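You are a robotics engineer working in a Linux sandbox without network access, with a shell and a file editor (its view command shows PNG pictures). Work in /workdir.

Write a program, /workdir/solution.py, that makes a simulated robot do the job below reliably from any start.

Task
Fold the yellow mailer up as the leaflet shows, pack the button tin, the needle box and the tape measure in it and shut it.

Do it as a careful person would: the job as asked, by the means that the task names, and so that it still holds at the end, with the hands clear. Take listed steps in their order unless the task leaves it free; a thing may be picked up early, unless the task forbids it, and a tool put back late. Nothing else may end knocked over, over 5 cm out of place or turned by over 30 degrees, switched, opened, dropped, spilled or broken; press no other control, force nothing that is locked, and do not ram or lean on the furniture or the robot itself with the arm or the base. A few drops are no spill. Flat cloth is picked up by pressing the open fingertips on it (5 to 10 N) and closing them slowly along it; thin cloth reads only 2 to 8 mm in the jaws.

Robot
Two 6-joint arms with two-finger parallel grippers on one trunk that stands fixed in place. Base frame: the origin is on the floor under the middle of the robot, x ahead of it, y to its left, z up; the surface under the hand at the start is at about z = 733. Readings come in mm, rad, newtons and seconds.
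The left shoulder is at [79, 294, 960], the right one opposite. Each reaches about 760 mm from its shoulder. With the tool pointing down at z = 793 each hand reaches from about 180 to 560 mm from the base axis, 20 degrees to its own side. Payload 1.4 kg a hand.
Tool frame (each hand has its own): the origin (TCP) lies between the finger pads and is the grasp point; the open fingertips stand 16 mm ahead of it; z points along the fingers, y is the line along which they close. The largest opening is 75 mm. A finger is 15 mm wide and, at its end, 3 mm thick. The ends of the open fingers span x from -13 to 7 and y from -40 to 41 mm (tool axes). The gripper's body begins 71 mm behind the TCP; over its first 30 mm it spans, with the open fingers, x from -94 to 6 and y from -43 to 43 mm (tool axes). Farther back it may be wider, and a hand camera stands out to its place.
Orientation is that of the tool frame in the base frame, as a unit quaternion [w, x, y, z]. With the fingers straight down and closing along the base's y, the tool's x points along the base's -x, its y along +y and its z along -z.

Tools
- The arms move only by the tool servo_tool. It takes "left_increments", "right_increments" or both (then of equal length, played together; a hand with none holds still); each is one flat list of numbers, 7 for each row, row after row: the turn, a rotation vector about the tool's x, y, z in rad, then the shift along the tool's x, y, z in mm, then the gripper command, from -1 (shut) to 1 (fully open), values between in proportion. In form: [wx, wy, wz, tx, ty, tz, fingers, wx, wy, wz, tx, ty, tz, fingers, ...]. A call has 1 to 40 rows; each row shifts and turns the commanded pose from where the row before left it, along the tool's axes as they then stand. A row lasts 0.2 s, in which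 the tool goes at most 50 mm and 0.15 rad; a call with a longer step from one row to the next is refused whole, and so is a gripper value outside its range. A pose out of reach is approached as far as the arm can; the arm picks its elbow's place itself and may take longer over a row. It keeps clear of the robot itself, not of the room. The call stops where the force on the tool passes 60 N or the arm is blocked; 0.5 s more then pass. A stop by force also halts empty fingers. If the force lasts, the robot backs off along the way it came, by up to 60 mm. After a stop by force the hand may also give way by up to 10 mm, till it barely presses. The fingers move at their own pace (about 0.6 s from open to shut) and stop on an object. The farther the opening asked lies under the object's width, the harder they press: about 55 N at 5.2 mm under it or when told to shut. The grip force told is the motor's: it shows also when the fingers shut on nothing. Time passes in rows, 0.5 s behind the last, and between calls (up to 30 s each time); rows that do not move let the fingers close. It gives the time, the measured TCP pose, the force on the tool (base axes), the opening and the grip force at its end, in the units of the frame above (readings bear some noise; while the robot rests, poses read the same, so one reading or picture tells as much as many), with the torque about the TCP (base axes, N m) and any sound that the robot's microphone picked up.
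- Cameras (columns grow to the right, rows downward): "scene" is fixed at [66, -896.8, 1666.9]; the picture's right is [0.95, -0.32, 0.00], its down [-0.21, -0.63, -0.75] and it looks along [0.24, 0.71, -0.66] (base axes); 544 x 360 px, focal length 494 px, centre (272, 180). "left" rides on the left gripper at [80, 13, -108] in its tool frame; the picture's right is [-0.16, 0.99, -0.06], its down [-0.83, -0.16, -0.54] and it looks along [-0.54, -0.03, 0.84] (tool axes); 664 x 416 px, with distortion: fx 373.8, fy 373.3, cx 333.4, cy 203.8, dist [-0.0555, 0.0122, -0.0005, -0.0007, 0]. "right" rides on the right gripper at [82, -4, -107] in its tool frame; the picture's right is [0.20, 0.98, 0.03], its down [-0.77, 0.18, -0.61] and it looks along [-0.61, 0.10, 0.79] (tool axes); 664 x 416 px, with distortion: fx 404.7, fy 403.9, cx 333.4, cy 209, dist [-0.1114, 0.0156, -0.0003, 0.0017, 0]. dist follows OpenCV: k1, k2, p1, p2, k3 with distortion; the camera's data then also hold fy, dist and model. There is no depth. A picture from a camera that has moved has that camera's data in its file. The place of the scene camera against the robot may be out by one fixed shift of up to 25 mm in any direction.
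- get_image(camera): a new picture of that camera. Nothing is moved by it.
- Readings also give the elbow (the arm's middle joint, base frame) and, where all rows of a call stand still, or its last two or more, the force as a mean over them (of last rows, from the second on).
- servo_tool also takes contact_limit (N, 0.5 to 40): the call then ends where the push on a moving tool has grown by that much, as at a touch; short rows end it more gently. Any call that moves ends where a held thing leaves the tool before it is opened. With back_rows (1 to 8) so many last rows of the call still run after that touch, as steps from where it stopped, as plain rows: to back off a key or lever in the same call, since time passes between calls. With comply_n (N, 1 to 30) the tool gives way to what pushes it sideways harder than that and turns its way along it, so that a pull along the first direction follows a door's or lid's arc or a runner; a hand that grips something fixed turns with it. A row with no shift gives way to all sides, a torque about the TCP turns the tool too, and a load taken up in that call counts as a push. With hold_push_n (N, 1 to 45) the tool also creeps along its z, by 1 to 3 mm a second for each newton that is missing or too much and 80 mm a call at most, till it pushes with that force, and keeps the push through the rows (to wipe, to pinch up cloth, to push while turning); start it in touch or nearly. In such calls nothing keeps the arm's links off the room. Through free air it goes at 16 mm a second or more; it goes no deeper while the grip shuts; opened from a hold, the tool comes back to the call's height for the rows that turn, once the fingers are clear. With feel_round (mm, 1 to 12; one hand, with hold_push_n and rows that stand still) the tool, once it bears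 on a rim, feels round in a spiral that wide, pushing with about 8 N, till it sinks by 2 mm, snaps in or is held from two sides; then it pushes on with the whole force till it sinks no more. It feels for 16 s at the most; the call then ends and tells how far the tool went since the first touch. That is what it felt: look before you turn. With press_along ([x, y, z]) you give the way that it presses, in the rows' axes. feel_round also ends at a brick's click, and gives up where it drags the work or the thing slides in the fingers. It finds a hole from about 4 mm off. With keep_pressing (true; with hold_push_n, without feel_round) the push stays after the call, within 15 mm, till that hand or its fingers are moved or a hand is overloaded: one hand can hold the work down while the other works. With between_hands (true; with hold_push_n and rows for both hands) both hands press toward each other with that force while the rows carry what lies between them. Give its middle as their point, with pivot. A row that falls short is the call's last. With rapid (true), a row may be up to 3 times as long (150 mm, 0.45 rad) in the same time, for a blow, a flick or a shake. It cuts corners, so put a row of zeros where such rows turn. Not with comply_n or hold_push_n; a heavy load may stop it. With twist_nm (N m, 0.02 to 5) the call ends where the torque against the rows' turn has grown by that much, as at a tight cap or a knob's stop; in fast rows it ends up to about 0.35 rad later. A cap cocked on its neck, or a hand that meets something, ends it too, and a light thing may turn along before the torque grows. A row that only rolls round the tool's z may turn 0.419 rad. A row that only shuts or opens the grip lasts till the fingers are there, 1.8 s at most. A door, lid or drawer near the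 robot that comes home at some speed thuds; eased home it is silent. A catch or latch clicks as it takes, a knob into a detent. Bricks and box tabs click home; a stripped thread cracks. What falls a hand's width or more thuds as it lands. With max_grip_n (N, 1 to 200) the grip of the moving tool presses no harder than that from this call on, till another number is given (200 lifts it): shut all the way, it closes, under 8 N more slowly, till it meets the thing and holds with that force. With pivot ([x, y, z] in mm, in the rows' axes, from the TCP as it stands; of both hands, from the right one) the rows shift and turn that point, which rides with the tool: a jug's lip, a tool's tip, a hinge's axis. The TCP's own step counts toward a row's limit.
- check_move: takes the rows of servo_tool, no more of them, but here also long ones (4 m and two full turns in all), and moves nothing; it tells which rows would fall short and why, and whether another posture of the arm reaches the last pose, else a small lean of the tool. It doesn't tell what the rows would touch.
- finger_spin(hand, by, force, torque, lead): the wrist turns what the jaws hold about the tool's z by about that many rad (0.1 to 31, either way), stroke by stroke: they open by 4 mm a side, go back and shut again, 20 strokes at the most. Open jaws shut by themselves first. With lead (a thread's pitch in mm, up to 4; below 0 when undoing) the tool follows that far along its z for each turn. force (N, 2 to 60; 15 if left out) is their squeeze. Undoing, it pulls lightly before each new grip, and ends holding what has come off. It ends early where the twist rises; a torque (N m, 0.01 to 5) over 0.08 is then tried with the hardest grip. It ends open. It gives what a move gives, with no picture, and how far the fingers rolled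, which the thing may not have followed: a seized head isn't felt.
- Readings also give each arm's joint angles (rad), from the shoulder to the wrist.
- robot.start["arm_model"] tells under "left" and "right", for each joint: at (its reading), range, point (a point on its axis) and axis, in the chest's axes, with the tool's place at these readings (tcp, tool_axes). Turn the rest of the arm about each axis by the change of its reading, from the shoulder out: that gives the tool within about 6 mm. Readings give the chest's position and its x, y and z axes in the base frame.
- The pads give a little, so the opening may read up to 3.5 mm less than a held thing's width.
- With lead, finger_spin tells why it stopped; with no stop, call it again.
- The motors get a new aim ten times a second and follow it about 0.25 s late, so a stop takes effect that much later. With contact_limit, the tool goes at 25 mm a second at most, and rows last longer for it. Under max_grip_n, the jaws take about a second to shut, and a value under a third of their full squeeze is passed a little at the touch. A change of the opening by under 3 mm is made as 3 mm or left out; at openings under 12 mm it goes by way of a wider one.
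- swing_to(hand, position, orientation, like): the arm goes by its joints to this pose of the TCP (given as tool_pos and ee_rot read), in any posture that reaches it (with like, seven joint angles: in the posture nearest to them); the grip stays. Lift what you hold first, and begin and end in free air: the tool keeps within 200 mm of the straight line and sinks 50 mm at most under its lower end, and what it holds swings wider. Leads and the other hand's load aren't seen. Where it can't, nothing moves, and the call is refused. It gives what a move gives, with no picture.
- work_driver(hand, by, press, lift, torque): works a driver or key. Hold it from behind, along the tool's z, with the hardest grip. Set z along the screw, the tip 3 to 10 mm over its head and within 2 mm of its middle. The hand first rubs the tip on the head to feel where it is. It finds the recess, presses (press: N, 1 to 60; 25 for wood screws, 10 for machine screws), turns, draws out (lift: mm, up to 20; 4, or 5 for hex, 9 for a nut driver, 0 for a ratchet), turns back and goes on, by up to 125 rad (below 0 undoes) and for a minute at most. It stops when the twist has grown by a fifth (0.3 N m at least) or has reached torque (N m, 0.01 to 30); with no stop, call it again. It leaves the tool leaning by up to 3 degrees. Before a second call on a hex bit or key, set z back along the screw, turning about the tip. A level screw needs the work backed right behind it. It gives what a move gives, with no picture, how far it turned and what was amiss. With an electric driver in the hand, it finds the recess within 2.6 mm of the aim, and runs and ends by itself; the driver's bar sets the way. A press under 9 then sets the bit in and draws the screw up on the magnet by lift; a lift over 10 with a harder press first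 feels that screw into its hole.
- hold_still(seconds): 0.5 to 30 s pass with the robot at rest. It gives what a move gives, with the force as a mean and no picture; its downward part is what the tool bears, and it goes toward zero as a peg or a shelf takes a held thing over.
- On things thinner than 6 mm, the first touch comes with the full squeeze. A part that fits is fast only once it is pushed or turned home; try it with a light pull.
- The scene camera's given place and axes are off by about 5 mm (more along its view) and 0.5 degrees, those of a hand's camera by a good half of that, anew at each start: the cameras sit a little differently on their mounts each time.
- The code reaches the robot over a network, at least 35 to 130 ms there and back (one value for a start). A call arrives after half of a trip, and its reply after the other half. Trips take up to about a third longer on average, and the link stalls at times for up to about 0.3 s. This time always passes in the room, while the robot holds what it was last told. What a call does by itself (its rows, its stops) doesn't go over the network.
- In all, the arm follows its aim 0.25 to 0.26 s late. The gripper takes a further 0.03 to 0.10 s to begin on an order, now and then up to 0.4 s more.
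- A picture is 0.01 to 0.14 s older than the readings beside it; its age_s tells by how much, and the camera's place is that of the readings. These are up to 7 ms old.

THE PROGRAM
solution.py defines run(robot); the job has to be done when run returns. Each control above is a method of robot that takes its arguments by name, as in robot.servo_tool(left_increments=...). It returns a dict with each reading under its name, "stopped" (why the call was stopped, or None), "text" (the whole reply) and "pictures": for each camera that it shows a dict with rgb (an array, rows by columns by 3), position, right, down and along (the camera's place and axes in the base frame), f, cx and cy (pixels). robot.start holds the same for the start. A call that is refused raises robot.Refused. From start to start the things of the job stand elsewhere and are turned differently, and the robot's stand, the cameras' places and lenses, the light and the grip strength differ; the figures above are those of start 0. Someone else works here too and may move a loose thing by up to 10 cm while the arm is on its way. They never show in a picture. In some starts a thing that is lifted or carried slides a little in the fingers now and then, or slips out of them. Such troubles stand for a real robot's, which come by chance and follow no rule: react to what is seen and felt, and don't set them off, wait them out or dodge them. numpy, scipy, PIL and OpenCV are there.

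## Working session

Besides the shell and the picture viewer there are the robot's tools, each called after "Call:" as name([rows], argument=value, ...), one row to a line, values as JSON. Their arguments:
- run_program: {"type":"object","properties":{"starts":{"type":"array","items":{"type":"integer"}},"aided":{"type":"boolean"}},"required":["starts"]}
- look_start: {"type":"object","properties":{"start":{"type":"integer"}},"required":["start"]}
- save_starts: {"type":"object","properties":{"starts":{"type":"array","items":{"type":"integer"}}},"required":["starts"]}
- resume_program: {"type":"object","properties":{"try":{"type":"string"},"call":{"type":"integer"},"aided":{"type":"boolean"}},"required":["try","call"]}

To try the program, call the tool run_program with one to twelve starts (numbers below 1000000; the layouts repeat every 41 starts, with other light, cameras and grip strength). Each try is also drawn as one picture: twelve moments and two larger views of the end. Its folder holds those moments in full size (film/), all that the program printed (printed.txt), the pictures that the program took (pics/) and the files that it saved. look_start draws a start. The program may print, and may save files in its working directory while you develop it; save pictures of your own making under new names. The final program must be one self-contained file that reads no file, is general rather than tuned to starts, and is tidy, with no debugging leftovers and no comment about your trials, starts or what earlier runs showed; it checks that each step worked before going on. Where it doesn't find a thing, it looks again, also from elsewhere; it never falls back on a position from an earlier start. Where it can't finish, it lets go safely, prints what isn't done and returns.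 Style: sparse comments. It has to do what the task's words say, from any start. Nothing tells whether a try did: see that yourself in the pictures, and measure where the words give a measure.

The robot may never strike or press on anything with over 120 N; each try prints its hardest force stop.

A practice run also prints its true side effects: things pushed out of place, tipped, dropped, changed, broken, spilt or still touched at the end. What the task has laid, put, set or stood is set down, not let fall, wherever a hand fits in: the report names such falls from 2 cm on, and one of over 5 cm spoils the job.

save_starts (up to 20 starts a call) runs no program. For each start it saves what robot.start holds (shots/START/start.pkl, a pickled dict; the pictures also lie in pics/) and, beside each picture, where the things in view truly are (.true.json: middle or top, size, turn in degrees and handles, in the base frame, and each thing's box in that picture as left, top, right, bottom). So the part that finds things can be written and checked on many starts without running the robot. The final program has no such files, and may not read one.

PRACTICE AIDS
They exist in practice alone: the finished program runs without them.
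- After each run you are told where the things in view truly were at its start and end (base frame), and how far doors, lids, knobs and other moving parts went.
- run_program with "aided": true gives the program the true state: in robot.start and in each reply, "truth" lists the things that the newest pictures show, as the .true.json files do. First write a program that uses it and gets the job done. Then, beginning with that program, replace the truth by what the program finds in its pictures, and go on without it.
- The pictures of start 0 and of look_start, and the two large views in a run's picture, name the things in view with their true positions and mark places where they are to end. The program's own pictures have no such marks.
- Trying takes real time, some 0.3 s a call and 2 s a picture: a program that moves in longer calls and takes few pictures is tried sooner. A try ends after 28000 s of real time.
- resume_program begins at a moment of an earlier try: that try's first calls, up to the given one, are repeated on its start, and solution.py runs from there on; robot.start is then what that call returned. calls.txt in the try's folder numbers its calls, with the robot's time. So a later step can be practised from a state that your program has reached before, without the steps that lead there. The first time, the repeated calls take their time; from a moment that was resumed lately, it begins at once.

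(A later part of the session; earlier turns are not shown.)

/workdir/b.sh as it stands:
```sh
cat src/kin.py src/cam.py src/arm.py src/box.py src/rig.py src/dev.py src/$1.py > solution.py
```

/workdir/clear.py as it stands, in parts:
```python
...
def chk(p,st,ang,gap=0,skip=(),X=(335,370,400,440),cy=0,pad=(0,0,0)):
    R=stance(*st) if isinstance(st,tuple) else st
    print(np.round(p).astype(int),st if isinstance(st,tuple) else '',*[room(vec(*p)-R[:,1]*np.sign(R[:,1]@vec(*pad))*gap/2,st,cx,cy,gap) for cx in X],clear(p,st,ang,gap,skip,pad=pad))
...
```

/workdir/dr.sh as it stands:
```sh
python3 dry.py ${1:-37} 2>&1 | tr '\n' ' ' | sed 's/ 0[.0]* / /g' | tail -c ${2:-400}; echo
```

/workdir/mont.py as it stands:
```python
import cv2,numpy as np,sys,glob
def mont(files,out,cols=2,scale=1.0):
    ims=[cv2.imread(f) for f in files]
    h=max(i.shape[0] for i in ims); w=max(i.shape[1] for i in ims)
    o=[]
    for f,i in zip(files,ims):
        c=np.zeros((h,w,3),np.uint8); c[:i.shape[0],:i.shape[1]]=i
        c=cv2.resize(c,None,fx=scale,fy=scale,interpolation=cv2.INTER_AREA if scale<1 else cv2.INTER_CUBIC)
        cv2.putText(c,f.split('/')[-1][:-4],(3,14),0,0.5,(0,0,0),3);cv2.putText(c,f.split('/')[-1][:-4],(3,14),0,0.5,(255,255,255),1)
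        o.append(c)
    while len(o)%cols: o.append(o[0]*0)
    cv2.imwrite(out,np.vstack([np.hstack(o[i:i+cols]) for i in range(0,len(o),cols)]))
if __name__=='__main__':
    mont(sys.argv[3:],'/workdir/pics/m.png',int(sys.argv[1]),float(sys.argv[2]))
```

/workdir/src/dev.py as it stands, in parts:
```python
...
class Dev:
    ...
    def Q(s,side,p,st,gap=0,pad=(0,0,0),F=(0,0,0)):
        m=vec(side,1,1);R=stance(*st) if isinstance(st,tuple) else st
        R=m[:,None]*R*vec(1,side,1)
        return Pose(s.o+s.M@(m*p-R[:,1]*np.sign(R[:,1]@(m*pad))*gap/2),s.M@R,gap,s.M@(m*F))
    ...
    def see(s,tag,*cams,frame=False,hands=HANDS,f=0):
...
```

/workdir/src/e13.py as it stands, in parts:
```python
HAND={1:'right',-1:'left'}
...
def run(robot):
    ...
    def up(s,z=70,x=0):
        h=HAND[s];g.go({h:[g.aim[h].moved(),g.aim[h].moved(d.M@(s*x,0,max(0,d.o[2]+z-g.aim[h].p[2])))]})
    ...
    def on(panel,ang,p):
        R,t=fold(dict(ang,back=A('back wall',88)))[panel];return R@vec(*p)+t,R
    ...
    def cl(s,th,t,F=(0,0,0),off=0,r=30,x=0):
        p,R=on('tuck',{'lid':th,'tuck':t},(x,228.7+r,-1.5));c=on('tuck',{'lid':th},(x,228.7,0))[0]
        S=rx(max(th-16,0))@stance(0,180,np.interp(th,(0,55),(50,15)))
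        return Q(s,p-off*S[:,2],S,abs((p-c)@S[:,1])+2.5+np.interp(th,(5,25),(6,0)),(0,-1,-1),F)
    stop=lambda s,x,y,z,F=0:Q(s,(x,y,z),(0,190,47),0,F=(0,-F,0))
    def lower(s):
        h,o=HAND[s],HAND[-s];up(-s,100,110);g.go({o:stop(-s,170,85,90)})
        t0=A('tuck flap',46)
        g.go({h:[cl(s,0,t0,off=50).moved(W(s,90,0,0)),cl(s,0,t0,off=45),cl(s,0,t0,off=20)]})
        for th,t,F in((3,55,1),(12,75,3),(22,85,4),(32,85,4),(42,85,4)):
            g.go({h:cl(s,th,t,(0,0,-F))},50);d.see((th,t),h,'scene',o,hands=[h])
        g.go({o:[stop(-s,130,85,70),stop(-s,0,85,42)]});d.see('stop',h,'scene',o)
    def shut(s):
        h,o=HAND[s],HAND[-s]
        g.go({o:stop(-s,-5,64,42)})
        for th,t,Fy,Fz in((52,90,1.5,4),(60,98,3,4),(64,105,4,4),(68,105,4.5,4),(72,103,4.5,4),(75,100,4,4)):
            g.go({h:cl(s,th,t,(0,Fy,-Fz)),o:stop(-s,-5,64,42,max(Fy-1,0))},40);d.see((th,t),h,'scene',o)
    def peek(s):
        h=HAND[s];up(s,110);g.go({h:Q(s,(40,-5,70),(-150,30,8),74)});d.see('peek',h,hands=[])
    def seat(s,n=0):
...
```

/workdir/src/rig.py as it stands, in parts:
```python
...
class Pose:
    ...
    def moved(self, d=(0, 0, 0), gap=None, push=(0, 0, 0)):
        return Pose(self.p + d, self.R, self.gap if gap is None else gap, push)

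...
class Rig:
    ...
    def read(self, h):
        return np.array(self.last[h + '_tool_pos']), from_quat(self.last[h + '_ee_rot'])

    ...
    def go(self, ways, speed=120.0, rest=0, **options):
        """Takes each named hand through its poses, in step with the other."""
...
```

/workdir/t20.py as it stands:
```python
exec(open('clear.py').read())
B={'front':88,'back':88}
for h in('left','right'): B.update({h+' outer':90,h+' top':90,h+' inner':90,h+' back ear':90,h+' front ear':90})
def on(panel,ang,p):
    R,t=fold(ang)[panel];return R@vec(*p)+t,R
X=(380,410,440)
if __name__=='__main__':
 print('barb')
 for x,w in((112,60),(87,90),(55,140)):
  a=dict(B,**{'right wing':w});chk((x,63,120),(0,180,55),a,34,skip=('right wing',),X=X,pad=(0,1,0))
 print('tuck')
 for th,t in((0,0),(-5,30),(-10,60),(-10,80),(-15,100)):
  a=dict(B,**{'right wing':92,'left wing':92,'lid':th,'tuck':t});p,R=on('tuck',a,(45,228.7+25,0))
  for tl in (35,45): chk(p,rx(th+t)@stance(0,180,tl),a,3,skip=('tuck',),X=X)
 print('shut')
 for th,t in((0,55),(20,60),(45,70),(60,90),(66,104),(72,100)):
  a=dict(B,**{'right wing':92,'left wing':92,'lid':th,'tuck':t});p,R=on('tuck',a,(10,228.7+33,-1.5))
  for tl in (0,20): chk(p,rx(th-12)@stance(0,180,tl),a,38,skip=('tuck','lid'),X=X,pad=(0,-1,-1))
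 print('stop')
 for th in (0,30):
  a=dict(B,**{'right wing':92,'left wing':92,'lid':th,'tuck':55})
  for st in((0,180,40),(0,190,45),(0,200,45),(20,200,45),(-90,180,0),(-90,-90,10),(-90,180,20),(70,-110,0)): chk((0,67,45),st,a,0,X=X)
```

Call:
resume_program(try="055_start37", call=399, aided=true)

```text
start 37: the program ran to its end; ended at 586 s after 54 calls; force stops 0; side effects: mk box lid is still touched; mk box flap is still touched; mk box back is still touched; picture: runs/057_start37/film.png
truly, at the start (base frame, mm): yellow mailer middle [350.0, -85.0, 741.0], turned -92.0 degrees; button tin middle [355.0, 258.0, 751.0], turned 73.0 degrees; yellow mailer inside top [354.0, -86.0, 742.0], turned -92.0 degrees; needle box middle [380.0, -393.0, 750.0], turned -5.0 degrees; tape measure middle [513.0, 229.0, 748.0], turned -30.0 degrees; yellow mailer left front ear middle [268.0, 38.0, 741.0], turned to -0.0 degrees (shut 90.0, open 0.0); yellow mailer left wall top middle [355.0, 71.0, 741.0], turned to 0.0 degrees (shut 90.0, open 0.0); yellow mailer left outer wall middle [354.0, 41.0, 741.0], turned to -0.0 degrees (shut 90.0, open 0.0); yellow mailer left inner wall middle [356.0, 102.0, 741.0], turned to 0.0 degrees (shut 90.0, open 0.0); yellow mailer right front ear middle [261.0, -203.0, 741.0], turned to -0.0 degrees (shut 90.0, open 0.0); yellow mailer right outer wall middle [346.0, -211.0, 741.0], turned to -0.0 degrees (shut 90.0, open 0.0); yellow mailer front wall middle [264.0, -83.0, 741.0], turned to 0.0 degrees (shut 90.0, open 0.0); yellow mailer right wall top middle [345.0, -242.0, 741.0], turned to 0.0 degrees (shut 90.0, open 0.0); yellow mailer right inner wall middle [344.0, -272.0, 741.0], turned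 to 0.0 degrees (shut 90.0, open 0.0); yellow mailer left back ear middle [439.0, 33.0, 741.0], turned to 0.0 degrees (shut 90.0, open 0.0); yellow mailer right back ear middle [431.0, -209.0, 741.0], turned to 0.0 degrees (shut 90.0, open 0.0)
truly, at the end (base frame, mm): button tin middle [355.0, 258.0, 751.0], turned 73.0 degrees; needle box middle [380.0, -393.0, 750.0], turned -5.0 degrees; tape measure middle [513.0, 229.0, 748.0], turned -30.0 degrees; yellow mailer back wall middle [490.0, 14.0, 768.0], turned to 91.4 degrees (shut 90.0, open 0.0); yellow mailer tuck flap middle [356.0, -2.0, 786.0], turned to 37.2 degrees (shut 90.0, open 0.0); yellow mailer front wall middle [374.0, 1.0, 768.0], turned to 90.4 degrees (shut 90.0, open 0.0); yellow mailer lid middle [432.0, 8.0, 798.0], turned to 86.6 degrees (shut 90.0, open 0.0); yellow mailer left lid wing middle [420.0, 94.0, 778.0], turned to 88.7 degrees (shut 90.0, open 0.0); yellow mailer left wall top middle [421.0, 102.0, 796.0], turned to 93.5 degrees (shut 90.0, open 0.0); yellow mailer left outer wall middle [420.0, 105.0, 769.0], turned to 89.5 degrees (shut 90.0, open 0.0); yellow mailer right outer wall middle [444.0, -90.0, 769.0], turned to 89.5 degrees (shut 90.0, open 0.0); leaflet middle [738.0, -145.0, 872.0], turned -90.0 degrees
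truly, parts that move: yellow mailer left front ear turns from 90 (shut) to 0 (open) degrees: -0 at the start, -0 to 89.5 on the way, 89.5 at the end; yellow mailer left wall top turns from 90 (shut) to 0 (open) degrees: 0 at the start, 0 to 93.5 on the way, 93.5 at the end; yellow mailer left outer wall turns from 90 (shut) to 0 (open) degrees: -0 at the start, -0 to 89.5 on the way, 89.5 at the end; yellow mailer left inner wall turns from 90 (shut) to 0 (open) degrees: 0 at the start, 0 to 85.7 on the way, 85.7 at the end; yellow mailer right front ear turns from 90 (shut) to 0 (open) degrees: -0 at the start, -0 to 89.5 on the way, 89.5 at the end; yellow mailer right outer wall turns from 90 (shut) to 0 (open) degrees: -0 at the start, -0 to 89.5 on the way, 89.5 at the end; yellow mailer front wall turns from 90 (shut) to 0 (open) degrees: 0 at the start, 0 to 90.4 on the way, 90.4 at the end; yellow mailer right wall top turns from 90 (shut) to 0 (open) degrees: 0 at the start, 0 to 91.7 on the way, 91.7 at the end
(3, 55) | b=90 lid=4 tuck=51 | box (-4,-2,2) -85 0 | r e(1,0,2) F(0,1,1) g34
(12, 75) | b=91 lid=10 tuck=46 | box (-5,-30,2) -88 0 | r e(1,3,2) F(0,2,5) g37
(22, 85) | lid=23 | box (-5,-30,2) -88 0 | r e(1,1,13) F(0,4,9) g34
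(32, 85) | lid=53 | box (-2,-14,2) -86 0 | r e(1,-15,-12) F(-2,2,3) g34
(42, 85) | lid=62 | box (0,-13,2) -86 0 | r e(3,-11,-12) F(-1,2,2) g34
stop |  | box (0,-13,2) -86 0 | l e(0,2,1) F(-2,-5,0) g0 r e(4,-11,-12) F(-1,1,2) g34
CK lower(1,) 427
(52, 90) | lid=73 | box (-1,-7,2) -85 0 | l e(-3,-3,-3) F(1,1,-1) g0 r e(8,-6,-12) F(0,0,2) g31
(60, 98) | lid=82 | box (-1,-4,2) -84 0 | l e(-2,-7,-1) F(0,2,1) g0 r e(9,-5,-12) F(0,0,2) g31
(64, 105) | lid=86 tuck=43 | box (0,-4,2) -84 0 | l e(-2,-6,0) F(0,3,-1) g0 r e(11,-6,-12) F(1,-1,2) g28
(68, 105) | tuck=40 | box (0,-4,2) -84 0 | l e(-2,-3,0) F(0,6,2) g0 r e(11,-3,-5) F(1,-3,5) g28
(72, 103) | tuck=38 | box (0,-4,2) -84 0 | l e(-1,0,0) F(1,4,1) g0 r e(9,0,3) F(1,-3,7) g28
(75, 100) | tuck=37 | box (0,-4,2) -84 0 | l e(-3,1,0) F(-1,0,1) g0 r e(7,4,9) F(2,-3,9) g30
CK shut(1,) 453
```

```bash
cd /workdir && d=runs/057_start37; python3 mont.py 3 0.85 $(ls $d/pics/*.png | tail -36 | head -12)
```

```text
(no output)
```

View /workdir/pics/m.png

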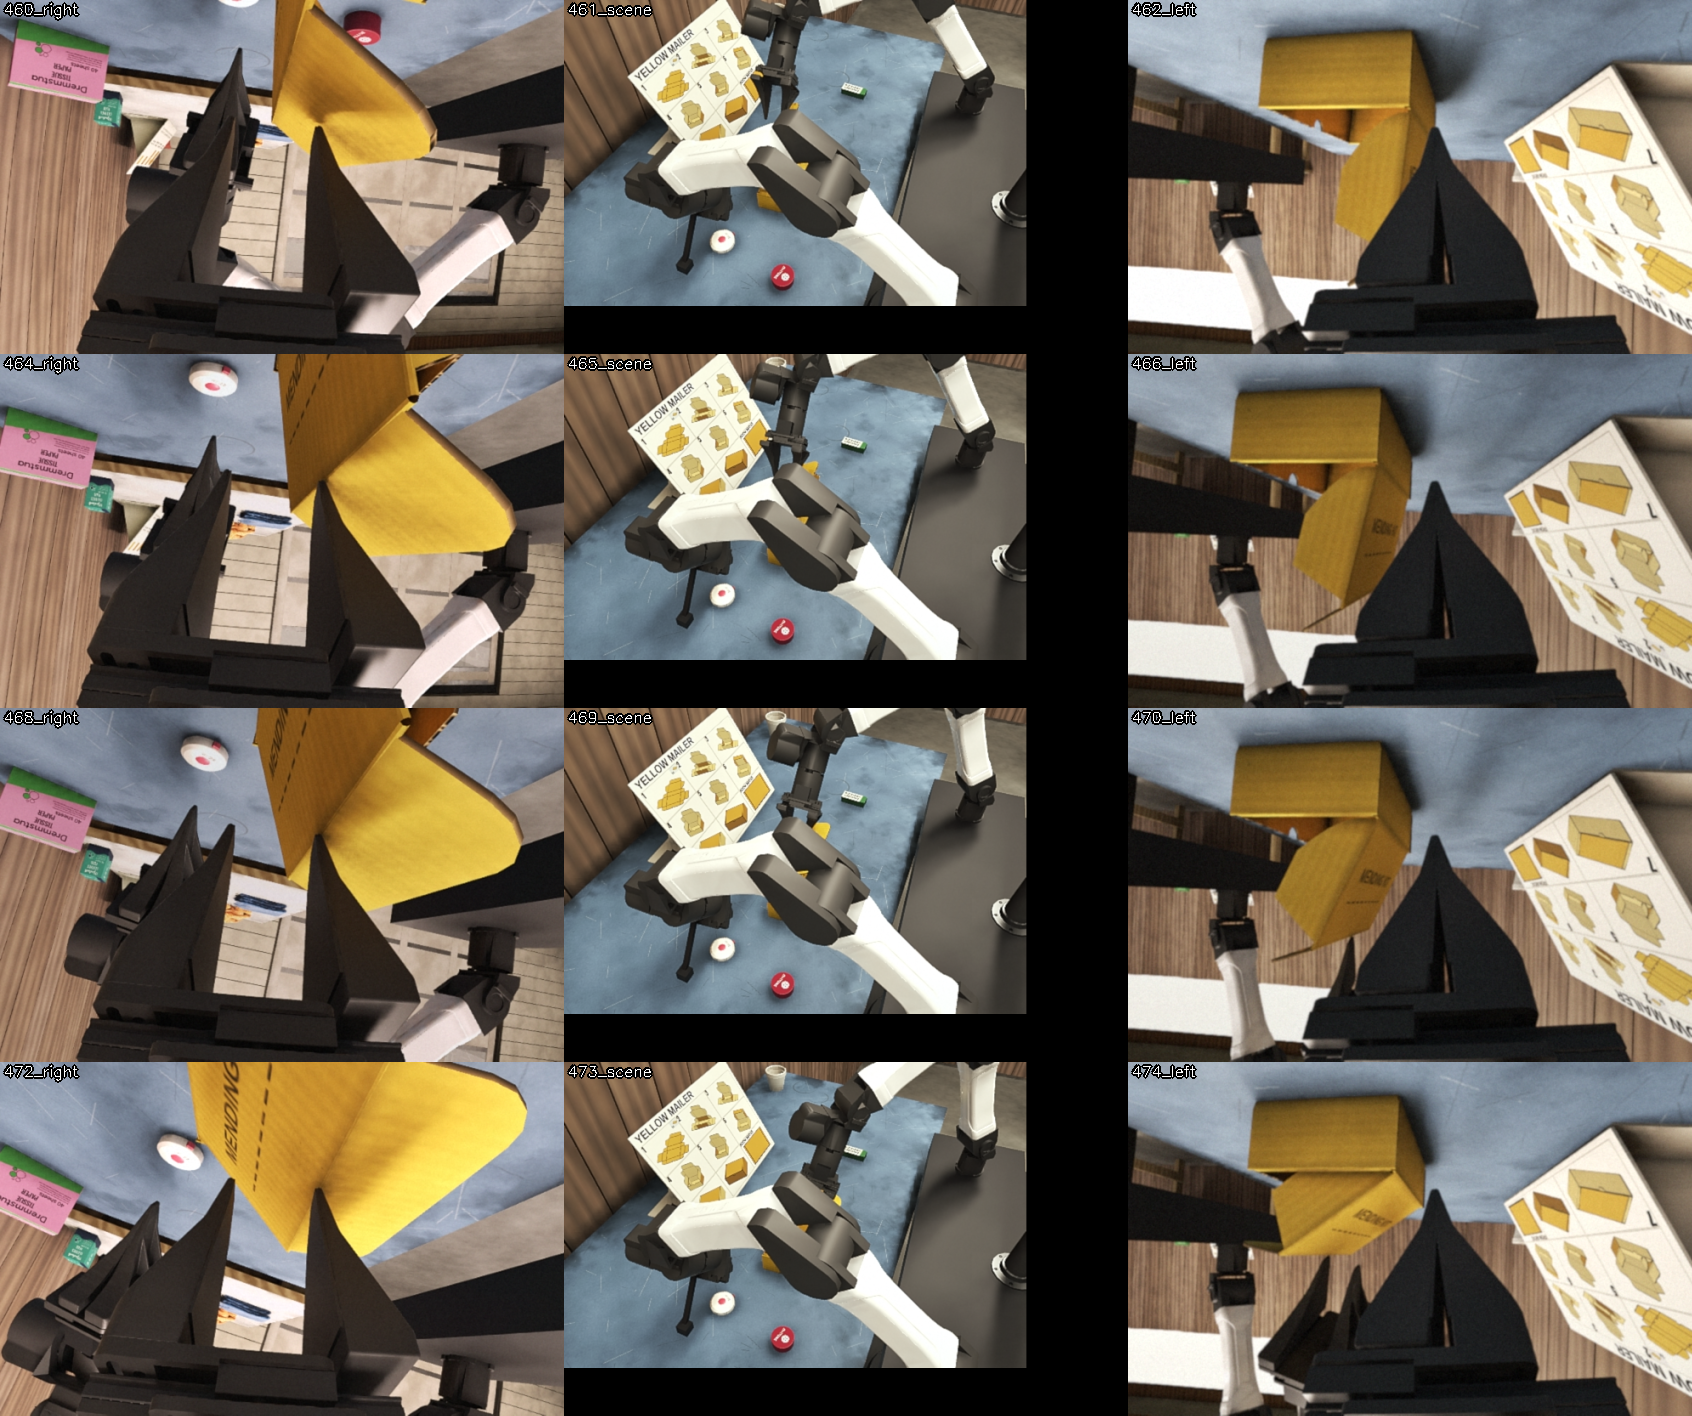

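```bash
cd /workdir && cat > t21.py <<'E'
__name__='x';exec(open('t20.py').read())
for l,tl in((60,72),(55,65),(55,78)):
 for t in (46,75,105):
  a=dict(B,**{'right wing':88,'left wing':88,'tuck':t});p,R=on('right wing',a,(87+29,114+l,0))
  chk(p,(-88,92,tl),a,3,skip=('right wing',),X=X)
E
python3 t21.py; python3 - <<'E'
s=open('src/e13.py').read()
a=s.index("    def lower(s):");b=s.index("    def shut(s):")
s=s[:a]+"""    def lower(s):
        h,o=HAND[s],HAND[-s];up(-s,100,30);w=A(o+' lid wing',88)
        def wq(gap,out=0):
            p,R=on('right wing',{'right wing':w},(87+29+out,114+56+out*.3,0));return Q(-s,p,(-w,180-w,72),gap)
        g.go({o:[wq(26,40),wq(26)]});g.go({o:wq(0)},rest=3)
        t0=A('tuck flap',46);p=cl(s,0,100)
        g.go({h:[p.moved(W(s,90,0,70)),p.moved((0,0,55))]})
        g.go({h:[p.moved((0,0,25)),p.moved((0,0,8),push=(0,0,-3.5))]},50);d.see('a',h,'scene',o)
        g.go({h:p.moved(push=(0,0,-5.5))},50);d.see('b',h,'scene',o)
        g.go({o:[wq(16),wq(16),wq(16,45)]});g.go({o:[g.aim[o].moved(W(-s,80,0,0)),stop(-s,170,85,90)]});d.see('c',h,'scene',o)
        for th,t,F in((12,100,5.5),(24,100,5.5),(34,100,5.5)):
            g.go({h:cl(s,th,t,(0,th/34,-F))},50);d.see((th,t),h,'scene',o,hands=[h])
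        g.go({o:[stop(-s,130,85,70),stop(-s,0,85,42)]});d.see('stop',h,'scene',o)
"""+s[b:]
s=s.replace("((52,90,1.5,4),(60,98,3,4),(64,105,4,4)","((48,102,2.5,5),(58,104,3.5,4.5),(64,105,4,4)").replace("np.interp(th,(5,25),(6,0))","np.interp(th,(0,12),(5,0))")
open('src/e13.py','w').write(s)
E
sh b.sh e13 && sh dr.sh 37 100
```

```text
[ 88  34 117] (-88, 92, 72)   26:2    31:2    35:3  {'right wing/fin': 0}
[ 88  34 117] (-88, 92, 72)   26:2    31:2    35:3  {'right wing/fin': 0}
[ 88  34 117] (-88, 92, 72)   26:2    31:2    35:3  {'tuck/fin': 6, 'right wing/fin': 0}
[ 88  34 112] (-88, 92, 65)   30:2    35:2    40:2  {'right wing/fin': 0}
[ 88  34 112] (-88, 92, 65)   30:2    35:2    40:2  {'right wing/fin': 0}
[ 88  34 112] (-88, 92, 65)   30:2    35:2    40:2  {'tuck/fin': 3, 'right wing/fin': 0}
[ 88  34 112] (-88, 92, 78)   15:3    17:3    19:3  {'right wing/fin': 0}
[ 88  34 112] (-88, 92, 78)   15:3    17:3    19:3  {'right wing/fin': 0}
[ 88  34 112] (-88, 92, 78)   15:3    17:3    19:3  {'right wing/fin': 0}
 <seat(-1,)> ; <free()> ; <wing(1,)> ; <wing(-1,)> ; <tuck(1,)> ; <lower(1,)> ; <shut(1,)> ; end ;  
```

```bash
cd /workdir && wc -l src/*.py && cat src/e13.py
```

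```text
   41 src/arm.py
   44 src/box.py
   31 src/cam.py
   56 src/dev.py
   37 src/e1.py
   29 src/e10.py
   15 src/e11.py
   58 src/e12.py
  207 src/e13.py
   24 src/e2.py
   13 src/e3.py
   13 src/e4.py
   27 src/e5.py
   17 src/e6.py
   17 src/e7.py
   16 src/e8.py
   50 src/e9.py
   83 src/kin.py
  129 src/rig.py
   30 src/rig0.py
  937 total
HAND={1:'right',-1:'left'}
def cs(a): return np.cos(np.radians(a)),np.sin(np.radians(a))
def run(robot):
    d=Dev(robot);g=d.rig;Q=d.Q
    W=lambda s,*v:d.M@(vec(s,1,1)*v)
    A=lambda k,dflt=0:d.T.get('yellow mailer '+k,{}).get('now',dflt)
    def wait(t): g.last=d.robot.hold_still(seconds=t)
    def hold(s,x,y,st=(-90,180,35),z=3,F=20,Fy=0):
        h=HAND[s];up(s,100)
        g.go({h:[Q(s,(x,y,z+90),st),Q(s,(x,y,z+8),st)]})
        g.go({h:[Q(s,(x,y,z+1),st),Q(s,(x,y,z+1),st,F=(0,0,-F)),Q(s,(x,y,z+1),st,F=(0,Fy,-F))]},30)
    def up(s,z=70,x=0):
        h=HAND[s];g.go({h:[g.aim[h].moved(),g.aim[h].moved(d.M@(s*x,0,max(0,d.o[2]+z-g.aim[h].p[2])))]})
    def park(s): up(s,100);g.go({HAND[s]:Q(s,(170,-20,150),(-90,180,15),74)})
    def about(p,c,R,F=(0,0,0)):
        c=d.o+d.M@c;R=d.M@R@d.M.T
        return Pose(c+R@(p.p-c),R@p.R,p.gap,d.M@vec(*F))
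    def pry(s,hinge,edge,y,top,N=6):
        h=HAND[s];q=lambda p,F=(0,0,0):Q(s,p,(-90,180,7),60,(1,0,0),F);L=edge-hinge
        g.go({h:[q((edge+10,y,70)),q((edge+5,y,8))]})
        g.go({h:[q((edge+4,y,0),(0,0,-2)),q((edge,y,0),(-2,0,-4)),q((edge,y,0),(-N,0,-4))]},25)
        def arc(a,r,F=0,T=0):
            c,n=cs(a);return q((hinge+r*c,y,1+r*n),(-F*c-T*n,0,-F*n+T*c))
        g.go({h:[arc(a,L,N,min(a,25)/25) for a in np.linspace(0,top,5)]},50,rest=1);d.see('pry',h,hands=[h])
    def ear(s):
        park(s);hold(-s,30,81);h=HAND[s]
        pry(s,95,149,81,30)
        def arc(a,r=36,T=0):
            c,n=cs(a);return Q(s,(95+r*c+1.5*n,81,1.5+r*n-1.5*c),(-90,180,7),45,(1,0,0),(-T*n,0,T*c))
        g.go({h:[Q(s,(130,81,28),(-90,180,7),60,(1,0,0),(-2,0,0))]+[arc(a,T=2.2) for a in (70,90,110,125,140)]},50);wait(6);d.see('over',h,hands=[h])
        g.go({h:[arc(110),arc(80),arc(80).moved((0,0,50))]},70);d.see('rel',h,hands=[])
    def take(s,a,tilt=3,r=19,t=None):
        h=HAND[s];c,n=cs(a);t=t or 24+a/9
        p=Q(s,(95,59+r*c-t*n,1.5+r*n+t*c),(-90,90,tilt),30)
        g.go({h:[p.moved(W(s,0,-a/3,60)),p]});g.go({h:p.moved(gap=0)},rest=3)
        return p.moved(gap=0)
    def drop(s,n=0):
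        h=HAND[s];g.go({h:g.aim[h].moved()},rest=2);p=g.aim[h].moved(gap=30);g.go({h:[p,p,p.moved(-50*p.R[:,2])]})
    def back(s):
        park(s);hold(-s,15,8,(0,175,33));h=HAND[s]
        for a,b in((0,50),(20,70),(36,86)):
            p=take(s,a);d.see('took',h,hands=[h])
            g.go({h:[about(p,vec(0,59,1.5),rx(t),rx(a+t)@vec(0,-.8,.5)*min(t/5,4)) for t in np.linspace(0,b-a,8)]},60);wait(5);d.see(b,h,'scene',hands=[h])
            g.go({h:[about(p,vec(0,59,1.5),rx(b-a-t)) for t in (15,33)]},60);drop(s);d.see('rel',h,'scene',hands=[])
    def drag(x,y):
        up(1);up(-1);st=(-90,90,15)
        both=lambda z,F=(0,0,0):{HAND[s]:Q(s,(135,-20,z),st).moved(push=F) for s in HAND}
        g.go(both(90));g.go(both(8));g.go(both(2,(0,0,-4)),30)
        v=vec(x,y,d.o[2])-d.o;d.o=d.o+v+5*unit(v);d.M=rz(-90)
        g.go(both(2,vec(0,0,-4)+2*unit(v)),50,rest=2);g.go(both(2));g.go(both(90));d.see('drag','left','right',frame=True,hands=[])
    def start(s):
        park(s);hold(-s,10,-90,(0,170,33));h=HAND[s]
        p=take(s,A('back wall',50),5)
        g.go({h:[about(p,vec(0,-59,1.5),rx(t),rx(t)@vec(0,-.4,.9)*min(t/8,2.3)) for t in np.linspace(0,50,8)]},70);wait(5);d.see('tilt',h,'scene')
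        g.go({h:[about(p,vec(0,-59,1.5),rx(t)) for t in (35,20)]},60)
        up(-s);g.go({h:p},60);drop(s);d.see('rel',h,'scene',hands=[])
    def front(s):
        park(-s);h=HAND[s]
        def arc(a,r=44):
            c,n=cs(a);return Q(s,(33,-59-r*c-4*n,1.5+r*n-4*c),(0,np.interp(a,(50,110),(90,115)),38)),W(s,0,n,c)
        p=arc(8,57)[0]
        g.go({h:[p.moved((0,0,90)),p,arc(9,48)[0]]});hold(-s,15,44,(0,180,33),F=26,Fy=-3);d.see('in',h,hands=[h])
        a0=20
        for a in (143,):
            print(g.bear(h,[arc(t) for t in np.linspace(a0,a,8)],2));wait(6);d.see(a,h,'scene')
            g.go({h:[arc(t)[0] for t in (a-30,a-55,a-75)]},60);d.see('rel',h,hands=[]);a0=a-40
    def sweep(s):
        park(s);clamp(-s);h=HAND[s]
        def arc(a,r=27,T=0):
            c,n=cs(a);return Q(s,(95+r*c+7*n,-59.5+r*n-7*c,36),(np.clip(a-185,-150,-95),0,0),0,F=(-T*n,T*c,0))
        p=arc(-25)
        g.go({h:[p.moved((0,0,60)),p]})
        g.go({h:[arc(a,T=min(a/20,2.5)) for a in np.linspace(0,143,8)]},60);wait(6);d.see('over',h,hands=[h])
        g.go({h:[arc(110),arc(70),arc(70).moved((0,0,50))]},70);d.see('rel',h,hands=[])
    def chainpt(o,t,r,off):
        F=fold({'right outer':o,'right top':t/2,'right inner':t/2});R,p=F['right inner']
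        return R@vec(160.1+r,0,-off)+p,R[:,2]
    def clamp(s):
        h=HAND[s];up(s,100);q=lambda z,gap,F=0:Q(s,(50+(z-25)*.3,-60.5,z),(0,180,28),gap,F=(0,0,-F))
        g.go({h:[q(100,40),q(25,40)]});g.go({h:q(25,0)},rest=3);g.go({h:q(25,0,18)});d.see('clamp',h,hands=[h])
    def prop(s):
        park(s);park(-s);h=HAND[s];a=A('back wall',40)
        p=take(s,a,3,25,27)
        g.go({h:[about(p,vec(0,59,1.5),rx(t),(0,0,-min(2+t/3,9))) for t in np.linspace(0,91-a,8)]},50)
        g.go({h:g.aim[h].moved(push=(0,0,-16))});d.see('prop',h,'scene',HAND[-s],frame=True)
    def roll(s):
        h=HAND[s]
        def arc(o,t,r,tilt,gap,T):
            p,n=chainpt(o,t,r,1.5+2.5*max(0,cs(o+t)[1]));return Q(s,p,rx(28)@stance(-90,180,tilt),gap,(-1,0,0),T*n)
        o=HAND[-s];b=g.aim[o];g.go({o:about(b,vec(-98*s,0,0),ry(-5*s),(0,0,-10))});d.see('tip',h)
        p=arc(3,0,40,40,0,0)
        g.go({h:[p.moved(W(s,25,0,70)),p.moved(W(s,25,0,0)),p]});d.see('in',h)
        g.go({h:arc(14,2,35,38,0,0),o:b},50)
        g.go({h:[arc(25,5,30,35,0,.5),arc(45,15,30,25,30,1),arc(65,20,30,25,60,1.4),arc(88,28,30,25,60,1.7)]},60);d.see('a',h,hands=[h])
        g.go({h:[arc(90,60,30,25,55,4),arc(90,90,30,25,48,4.5)]},40);d.see('b',h,HAND[-s])
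        g.go({h:[arc(90,112,31,20,42,5),arc(90,135,33,15,36,5)]},40);d.see('c',h,HAND[-s])
        low=lambda z,gap,tilt=0,F=(0,0,0):Q(s,(101,0,z),rx(24)@stance(-90,180,tilt),gap,(1,0,0),F)
        g.go({h:[low(20,34,6,(2,0,-4)),low(9,33,0,(2,0,-3))]},40,rest=2);d.see('d',h,HAND[-s])
        g.go({h:low(9,16,0).moved(gap=33)})
    def lock(s):
        h=HAND[s]
        def tell(t): d.see(t,h,hands=[h]);print('   ',g.last[h+'_grasp_force'],g.last[h+'_opening'],A(h+' outer wall'),A(h+' wall top'),A(h+' inner wall'))
        g.play({h:[g.aim[h].moved(gap=0)]*4});tell('hard')
        g.play({h:[g.aim[h].moved(gap=14)]*2});tell('14')
        q=lambda z,gap,F=(0,0,0):Q(s,(95,-2,z),(-90,90,27),gap,F=F)
        g.go({h:q(14,14)});tell('up')
        g.play({h:[g.aim[h].moved(gap=0)]*8},max_grip_n=10);tell('soft')
        for F in (8,16,24):
            g.go({h:q(14,0,(3,0,-F))},rest=3);tell(-F)
        g.go({h:g.at(h).moved(gap=0)},rest=2)
        g.go({h:g.aim[h].moved(gap=35)},rest=2,max_grip_n=200);tell('rel')
    def wall(s):
        h=HAND[s];up(s,90);q=lambda z,gap,F=0:Q(s,(95,-(z-25)*.45,z),(-90,90,26),gap,F=(0,0,-F))
        g.go({h:[q(80,36),q(25,36)]});g.go({h:q(25,0)},rest=3);g.go({h:q(25,0,16)});d.see('wall',h,hands=[h])
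    def on(panel,ang,p):
        R,t=fold(dict(ang,back=A('back wall',88)))[panel];return R@vec(*p)+t,R
    def wingp(s,w,gap=0,r=26,F=(0,0,0)):
        p,R=on('right wing',{'right wing':w},(87+r,114+78+max(0,r-26)*.8,0))
        return Q(s,p,rx(A('back wall',88)-90)@stance(-w,180-w,52),gap,F=F)
    def tuckp(s,th=0,t=0,gap=0,out=0,F=(0,0,0),tilt=50):
        p,R=on('tuck',{'lid':th,'tuck':t},(58+out*.77,228.7+19+out*.64,0))
        return Q(s,p,rx(A('back wall',88)-90+th+t)@stance(0,180,tilt),gap,F=F)
    def aside(s): g.go({HAND[s]:Q(s,(200,20,200),(-20,180,45),40)})
    def free():
        drop(1);up(1,190);up(-1,190);aside(1);aside(-1);d.see('free','left','right','scene',frame=True,hands=[])
    def wing(s):
        h,o=HAND[s],HAND[-s]
        g.go({o:[tuckp(-s,gap=40,out=60),tuckp(-s,gap=40)],h:[wingp(s,0,40,70),wingp(s,0,40)]});g.go({o:tuckp(-s),h:wingp(s,0)},rest=3)
        g.go({o:tuckp(-s,F=(0,0,-7))});d.see('pinch','left','right')
        g.go({h:[wingp(s,w) for w in range(10,116,15)]});wait(3);d.see('115',h,'scene')
        g.go({h:[wingp(s,w) for w in (100,85,70)]});g.go({h:[wingp(s,70,30),wingp(s,68,30,75)]});d.see('rel',h,'scene')
        def q(x,gap,F=0,z=66):
            p,R=on('lid',{},(x,114+z,-6));return Q(s,p,rx(A('back wall',88)-90)@stance(0,180,55),gap,(0,1,0),(-F,0,0))
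        g.go({h:[q(150,40,0,110),q(118,39)]})
        H=lambda F:tuckp(-s,F=(-F,0,-7))
        g.go({h:[q(104,38,1),q(92,37,3)],o:[H(1),H(3)]},40)
        g.go({h:q(55,35,3),o:H(3)},40);d.see('in',h,'scene')
        g.go({h:q(45,26,1),o:H(1)},40);wait(5);d.see('sq',h,'scene')
        g.go({h:[q(48,48),q(55,70),q(120,70),q(150,70,0,110)],o:H(0)},70);d.see('rel',h,'scene')
        drop(-s);aside(1);aside(-1);d.see('free','left','right','scene',frame=True,hands=[])
    def tuck(s):
        h=HAND[s];clamp(-s)
        g.go({h:[tuckp(s,gap=40,out=60),tuckp(s,gap=40)]});g.go({h:tuckp(s)},rest=3)
        g.go({h:[tuckp(s,-t/6,t,F=(0,min(t/10,3),0)) for t in np.linspace(10,94,7)]},60);d.see('94',h,'scene')
        g.go({h:[tuckp(s,-8,75,F=(0,1.5,0)),tuckp(s,0,50)]});drop(s);aside(s);drop(-s);d.see('rel',h,'scene',frame=True,hands=[])
    def cl(s,th,t,F=(0,0,0),off=0,r=30,x=0):
        p,R=on('tuck',{'lid':th,'tuck':t},(x,228.7+r,-1.5));c=on('tuck',{'lid':th},(x,228.7,0))[0]
        S=rx(max(th-16,0))@stance(0,180,np.interp(th,(0,55),(50,15)))
        return Q(s,p-off*S[:,2],S,abs((p-c)@S[:,1])+2.5+np.interp(th,(0,12),(5,0)),(0,-1,-1),F)
    stop=lambda s,x,y,z,F=0:Q(s,(x,y,z),(0,190,47),0,F=(0,-F,0))
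    def lower(s):
        h,o=HAND[s],HAND[-s];up(-s,100,30);w=A(o+' lid wing',88)
        def wq(gap,out=0):
            p,R=on('right wing',{'right wing':w},(87+29+out,114+56+out*.3,0));return Q(-s,p,(-w,180-w,72),gap)
        g.go({o:[wq(26,40),wq(26)]});g.go({o:wq(0)},rest=3)
        t0=A('tuck flap',46);p=cl(s,0,100)
        g.go({h:[p.moved(W(s,90,0,70)),p.moved((0,0,55))]})
        g.go({h:[p.moved((0,0,25)),p.moved((0,0,8),push=(0,0,-3.5))]},50);d.see('a',h,'scene',o)
        g.go({h:p.moved(push=(0,0,-5.5))},50);d.see('b',h,'scene',o)
        g.go({o:[wq(16),wq(16),wq(16,45)]});g.go({o:[g.aim[o].moved(W(-s,80,0,0)),stop(-s,170,85,90)]});d.see('c',h,'scene',o)
        for th,t,F in((12,100,5.5),(24,100,5.5),(34,100,5.5)):
            g.go({h:cl(s,th,t,(0,th/34,-F))},50);d.see((th,t),h,'scene',o,hands=[h])
        g.go({o:[stop(-s,130,85,70),stop(-s,0,85,42)]});d.see('stop',h,'scene',o)
    def shut(s):
        h,o=HAND[s],HAND[-s]
        g.go({o:stop(-s,-5,64,42)})
        for th,t,Fy,Fz in((48,102,2.5,5),(58,104,3.5,4.5),(64,105,4,4),(68,105,4.5,4),(72,103,4.5,4),(75,100,4,4)):
            g.go({h:cl(s,th,t,(0,Fy,-Fz)),o:stop(-s,-5,64,42,max(Fy-1,0))},40);d.see((th,t),h,'scene',o)
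    def peek(s):
        h=HAND[s];up(s,110);g.go({h:Q(s,(40,-5,70),(-150,30,8),74)});d.see('peek',h,hands=[])
    def seat(s,n=0):
        h=HAND[s];up(s,70);d.see('up',h,hands=[])
        q=lambda z,F=0:Q(s,(89.5,-4,z),(-90,90,27),0,F=(0,0,-F))
        g.go({h:[q(70),q(63)]})
        for F in (6,20,28):
            g.go({h:q(59,F)},rest=3);d.see(F,h,hands=[h]);print(A('right outer wall'),A('right wall top'),A('right inner wall'))
        g.go({h:[q(59),q(90)]});d.see('up',h,hands=[])
    d.step(drag,360,0)
    d.step(ear,1)
    d.step(ear,-1)
    d.step(back,-1)
    d.step(drag,430,0)
    d.step(start,-1)
    d.step(front,1)
    if A('front wall',90)<70: return d.save()
    d.step(sweep,1)
    d.step(drop,-1)
    d.step(sweep,-1)
    d.step(drop,1)
    d.step(prop,-1)
    d.step(roll,1)
    d.step(lock,1)
    d.step(seat,1)
    d.step(seat,1,2)
    d.step(wall,1)
    d.step(drop,-1,2)
    d.step(park,-1)
    d.step(roll,-1)
    d.step(lock,-1)
    d.step(seat,-1)
    d.step(free)
    d.step(wing,1)
    d.step(wing,-1)
    d.step(tuck,1)
    d.step(lower,1)
    d.step(shut,1)
    d.save()
```

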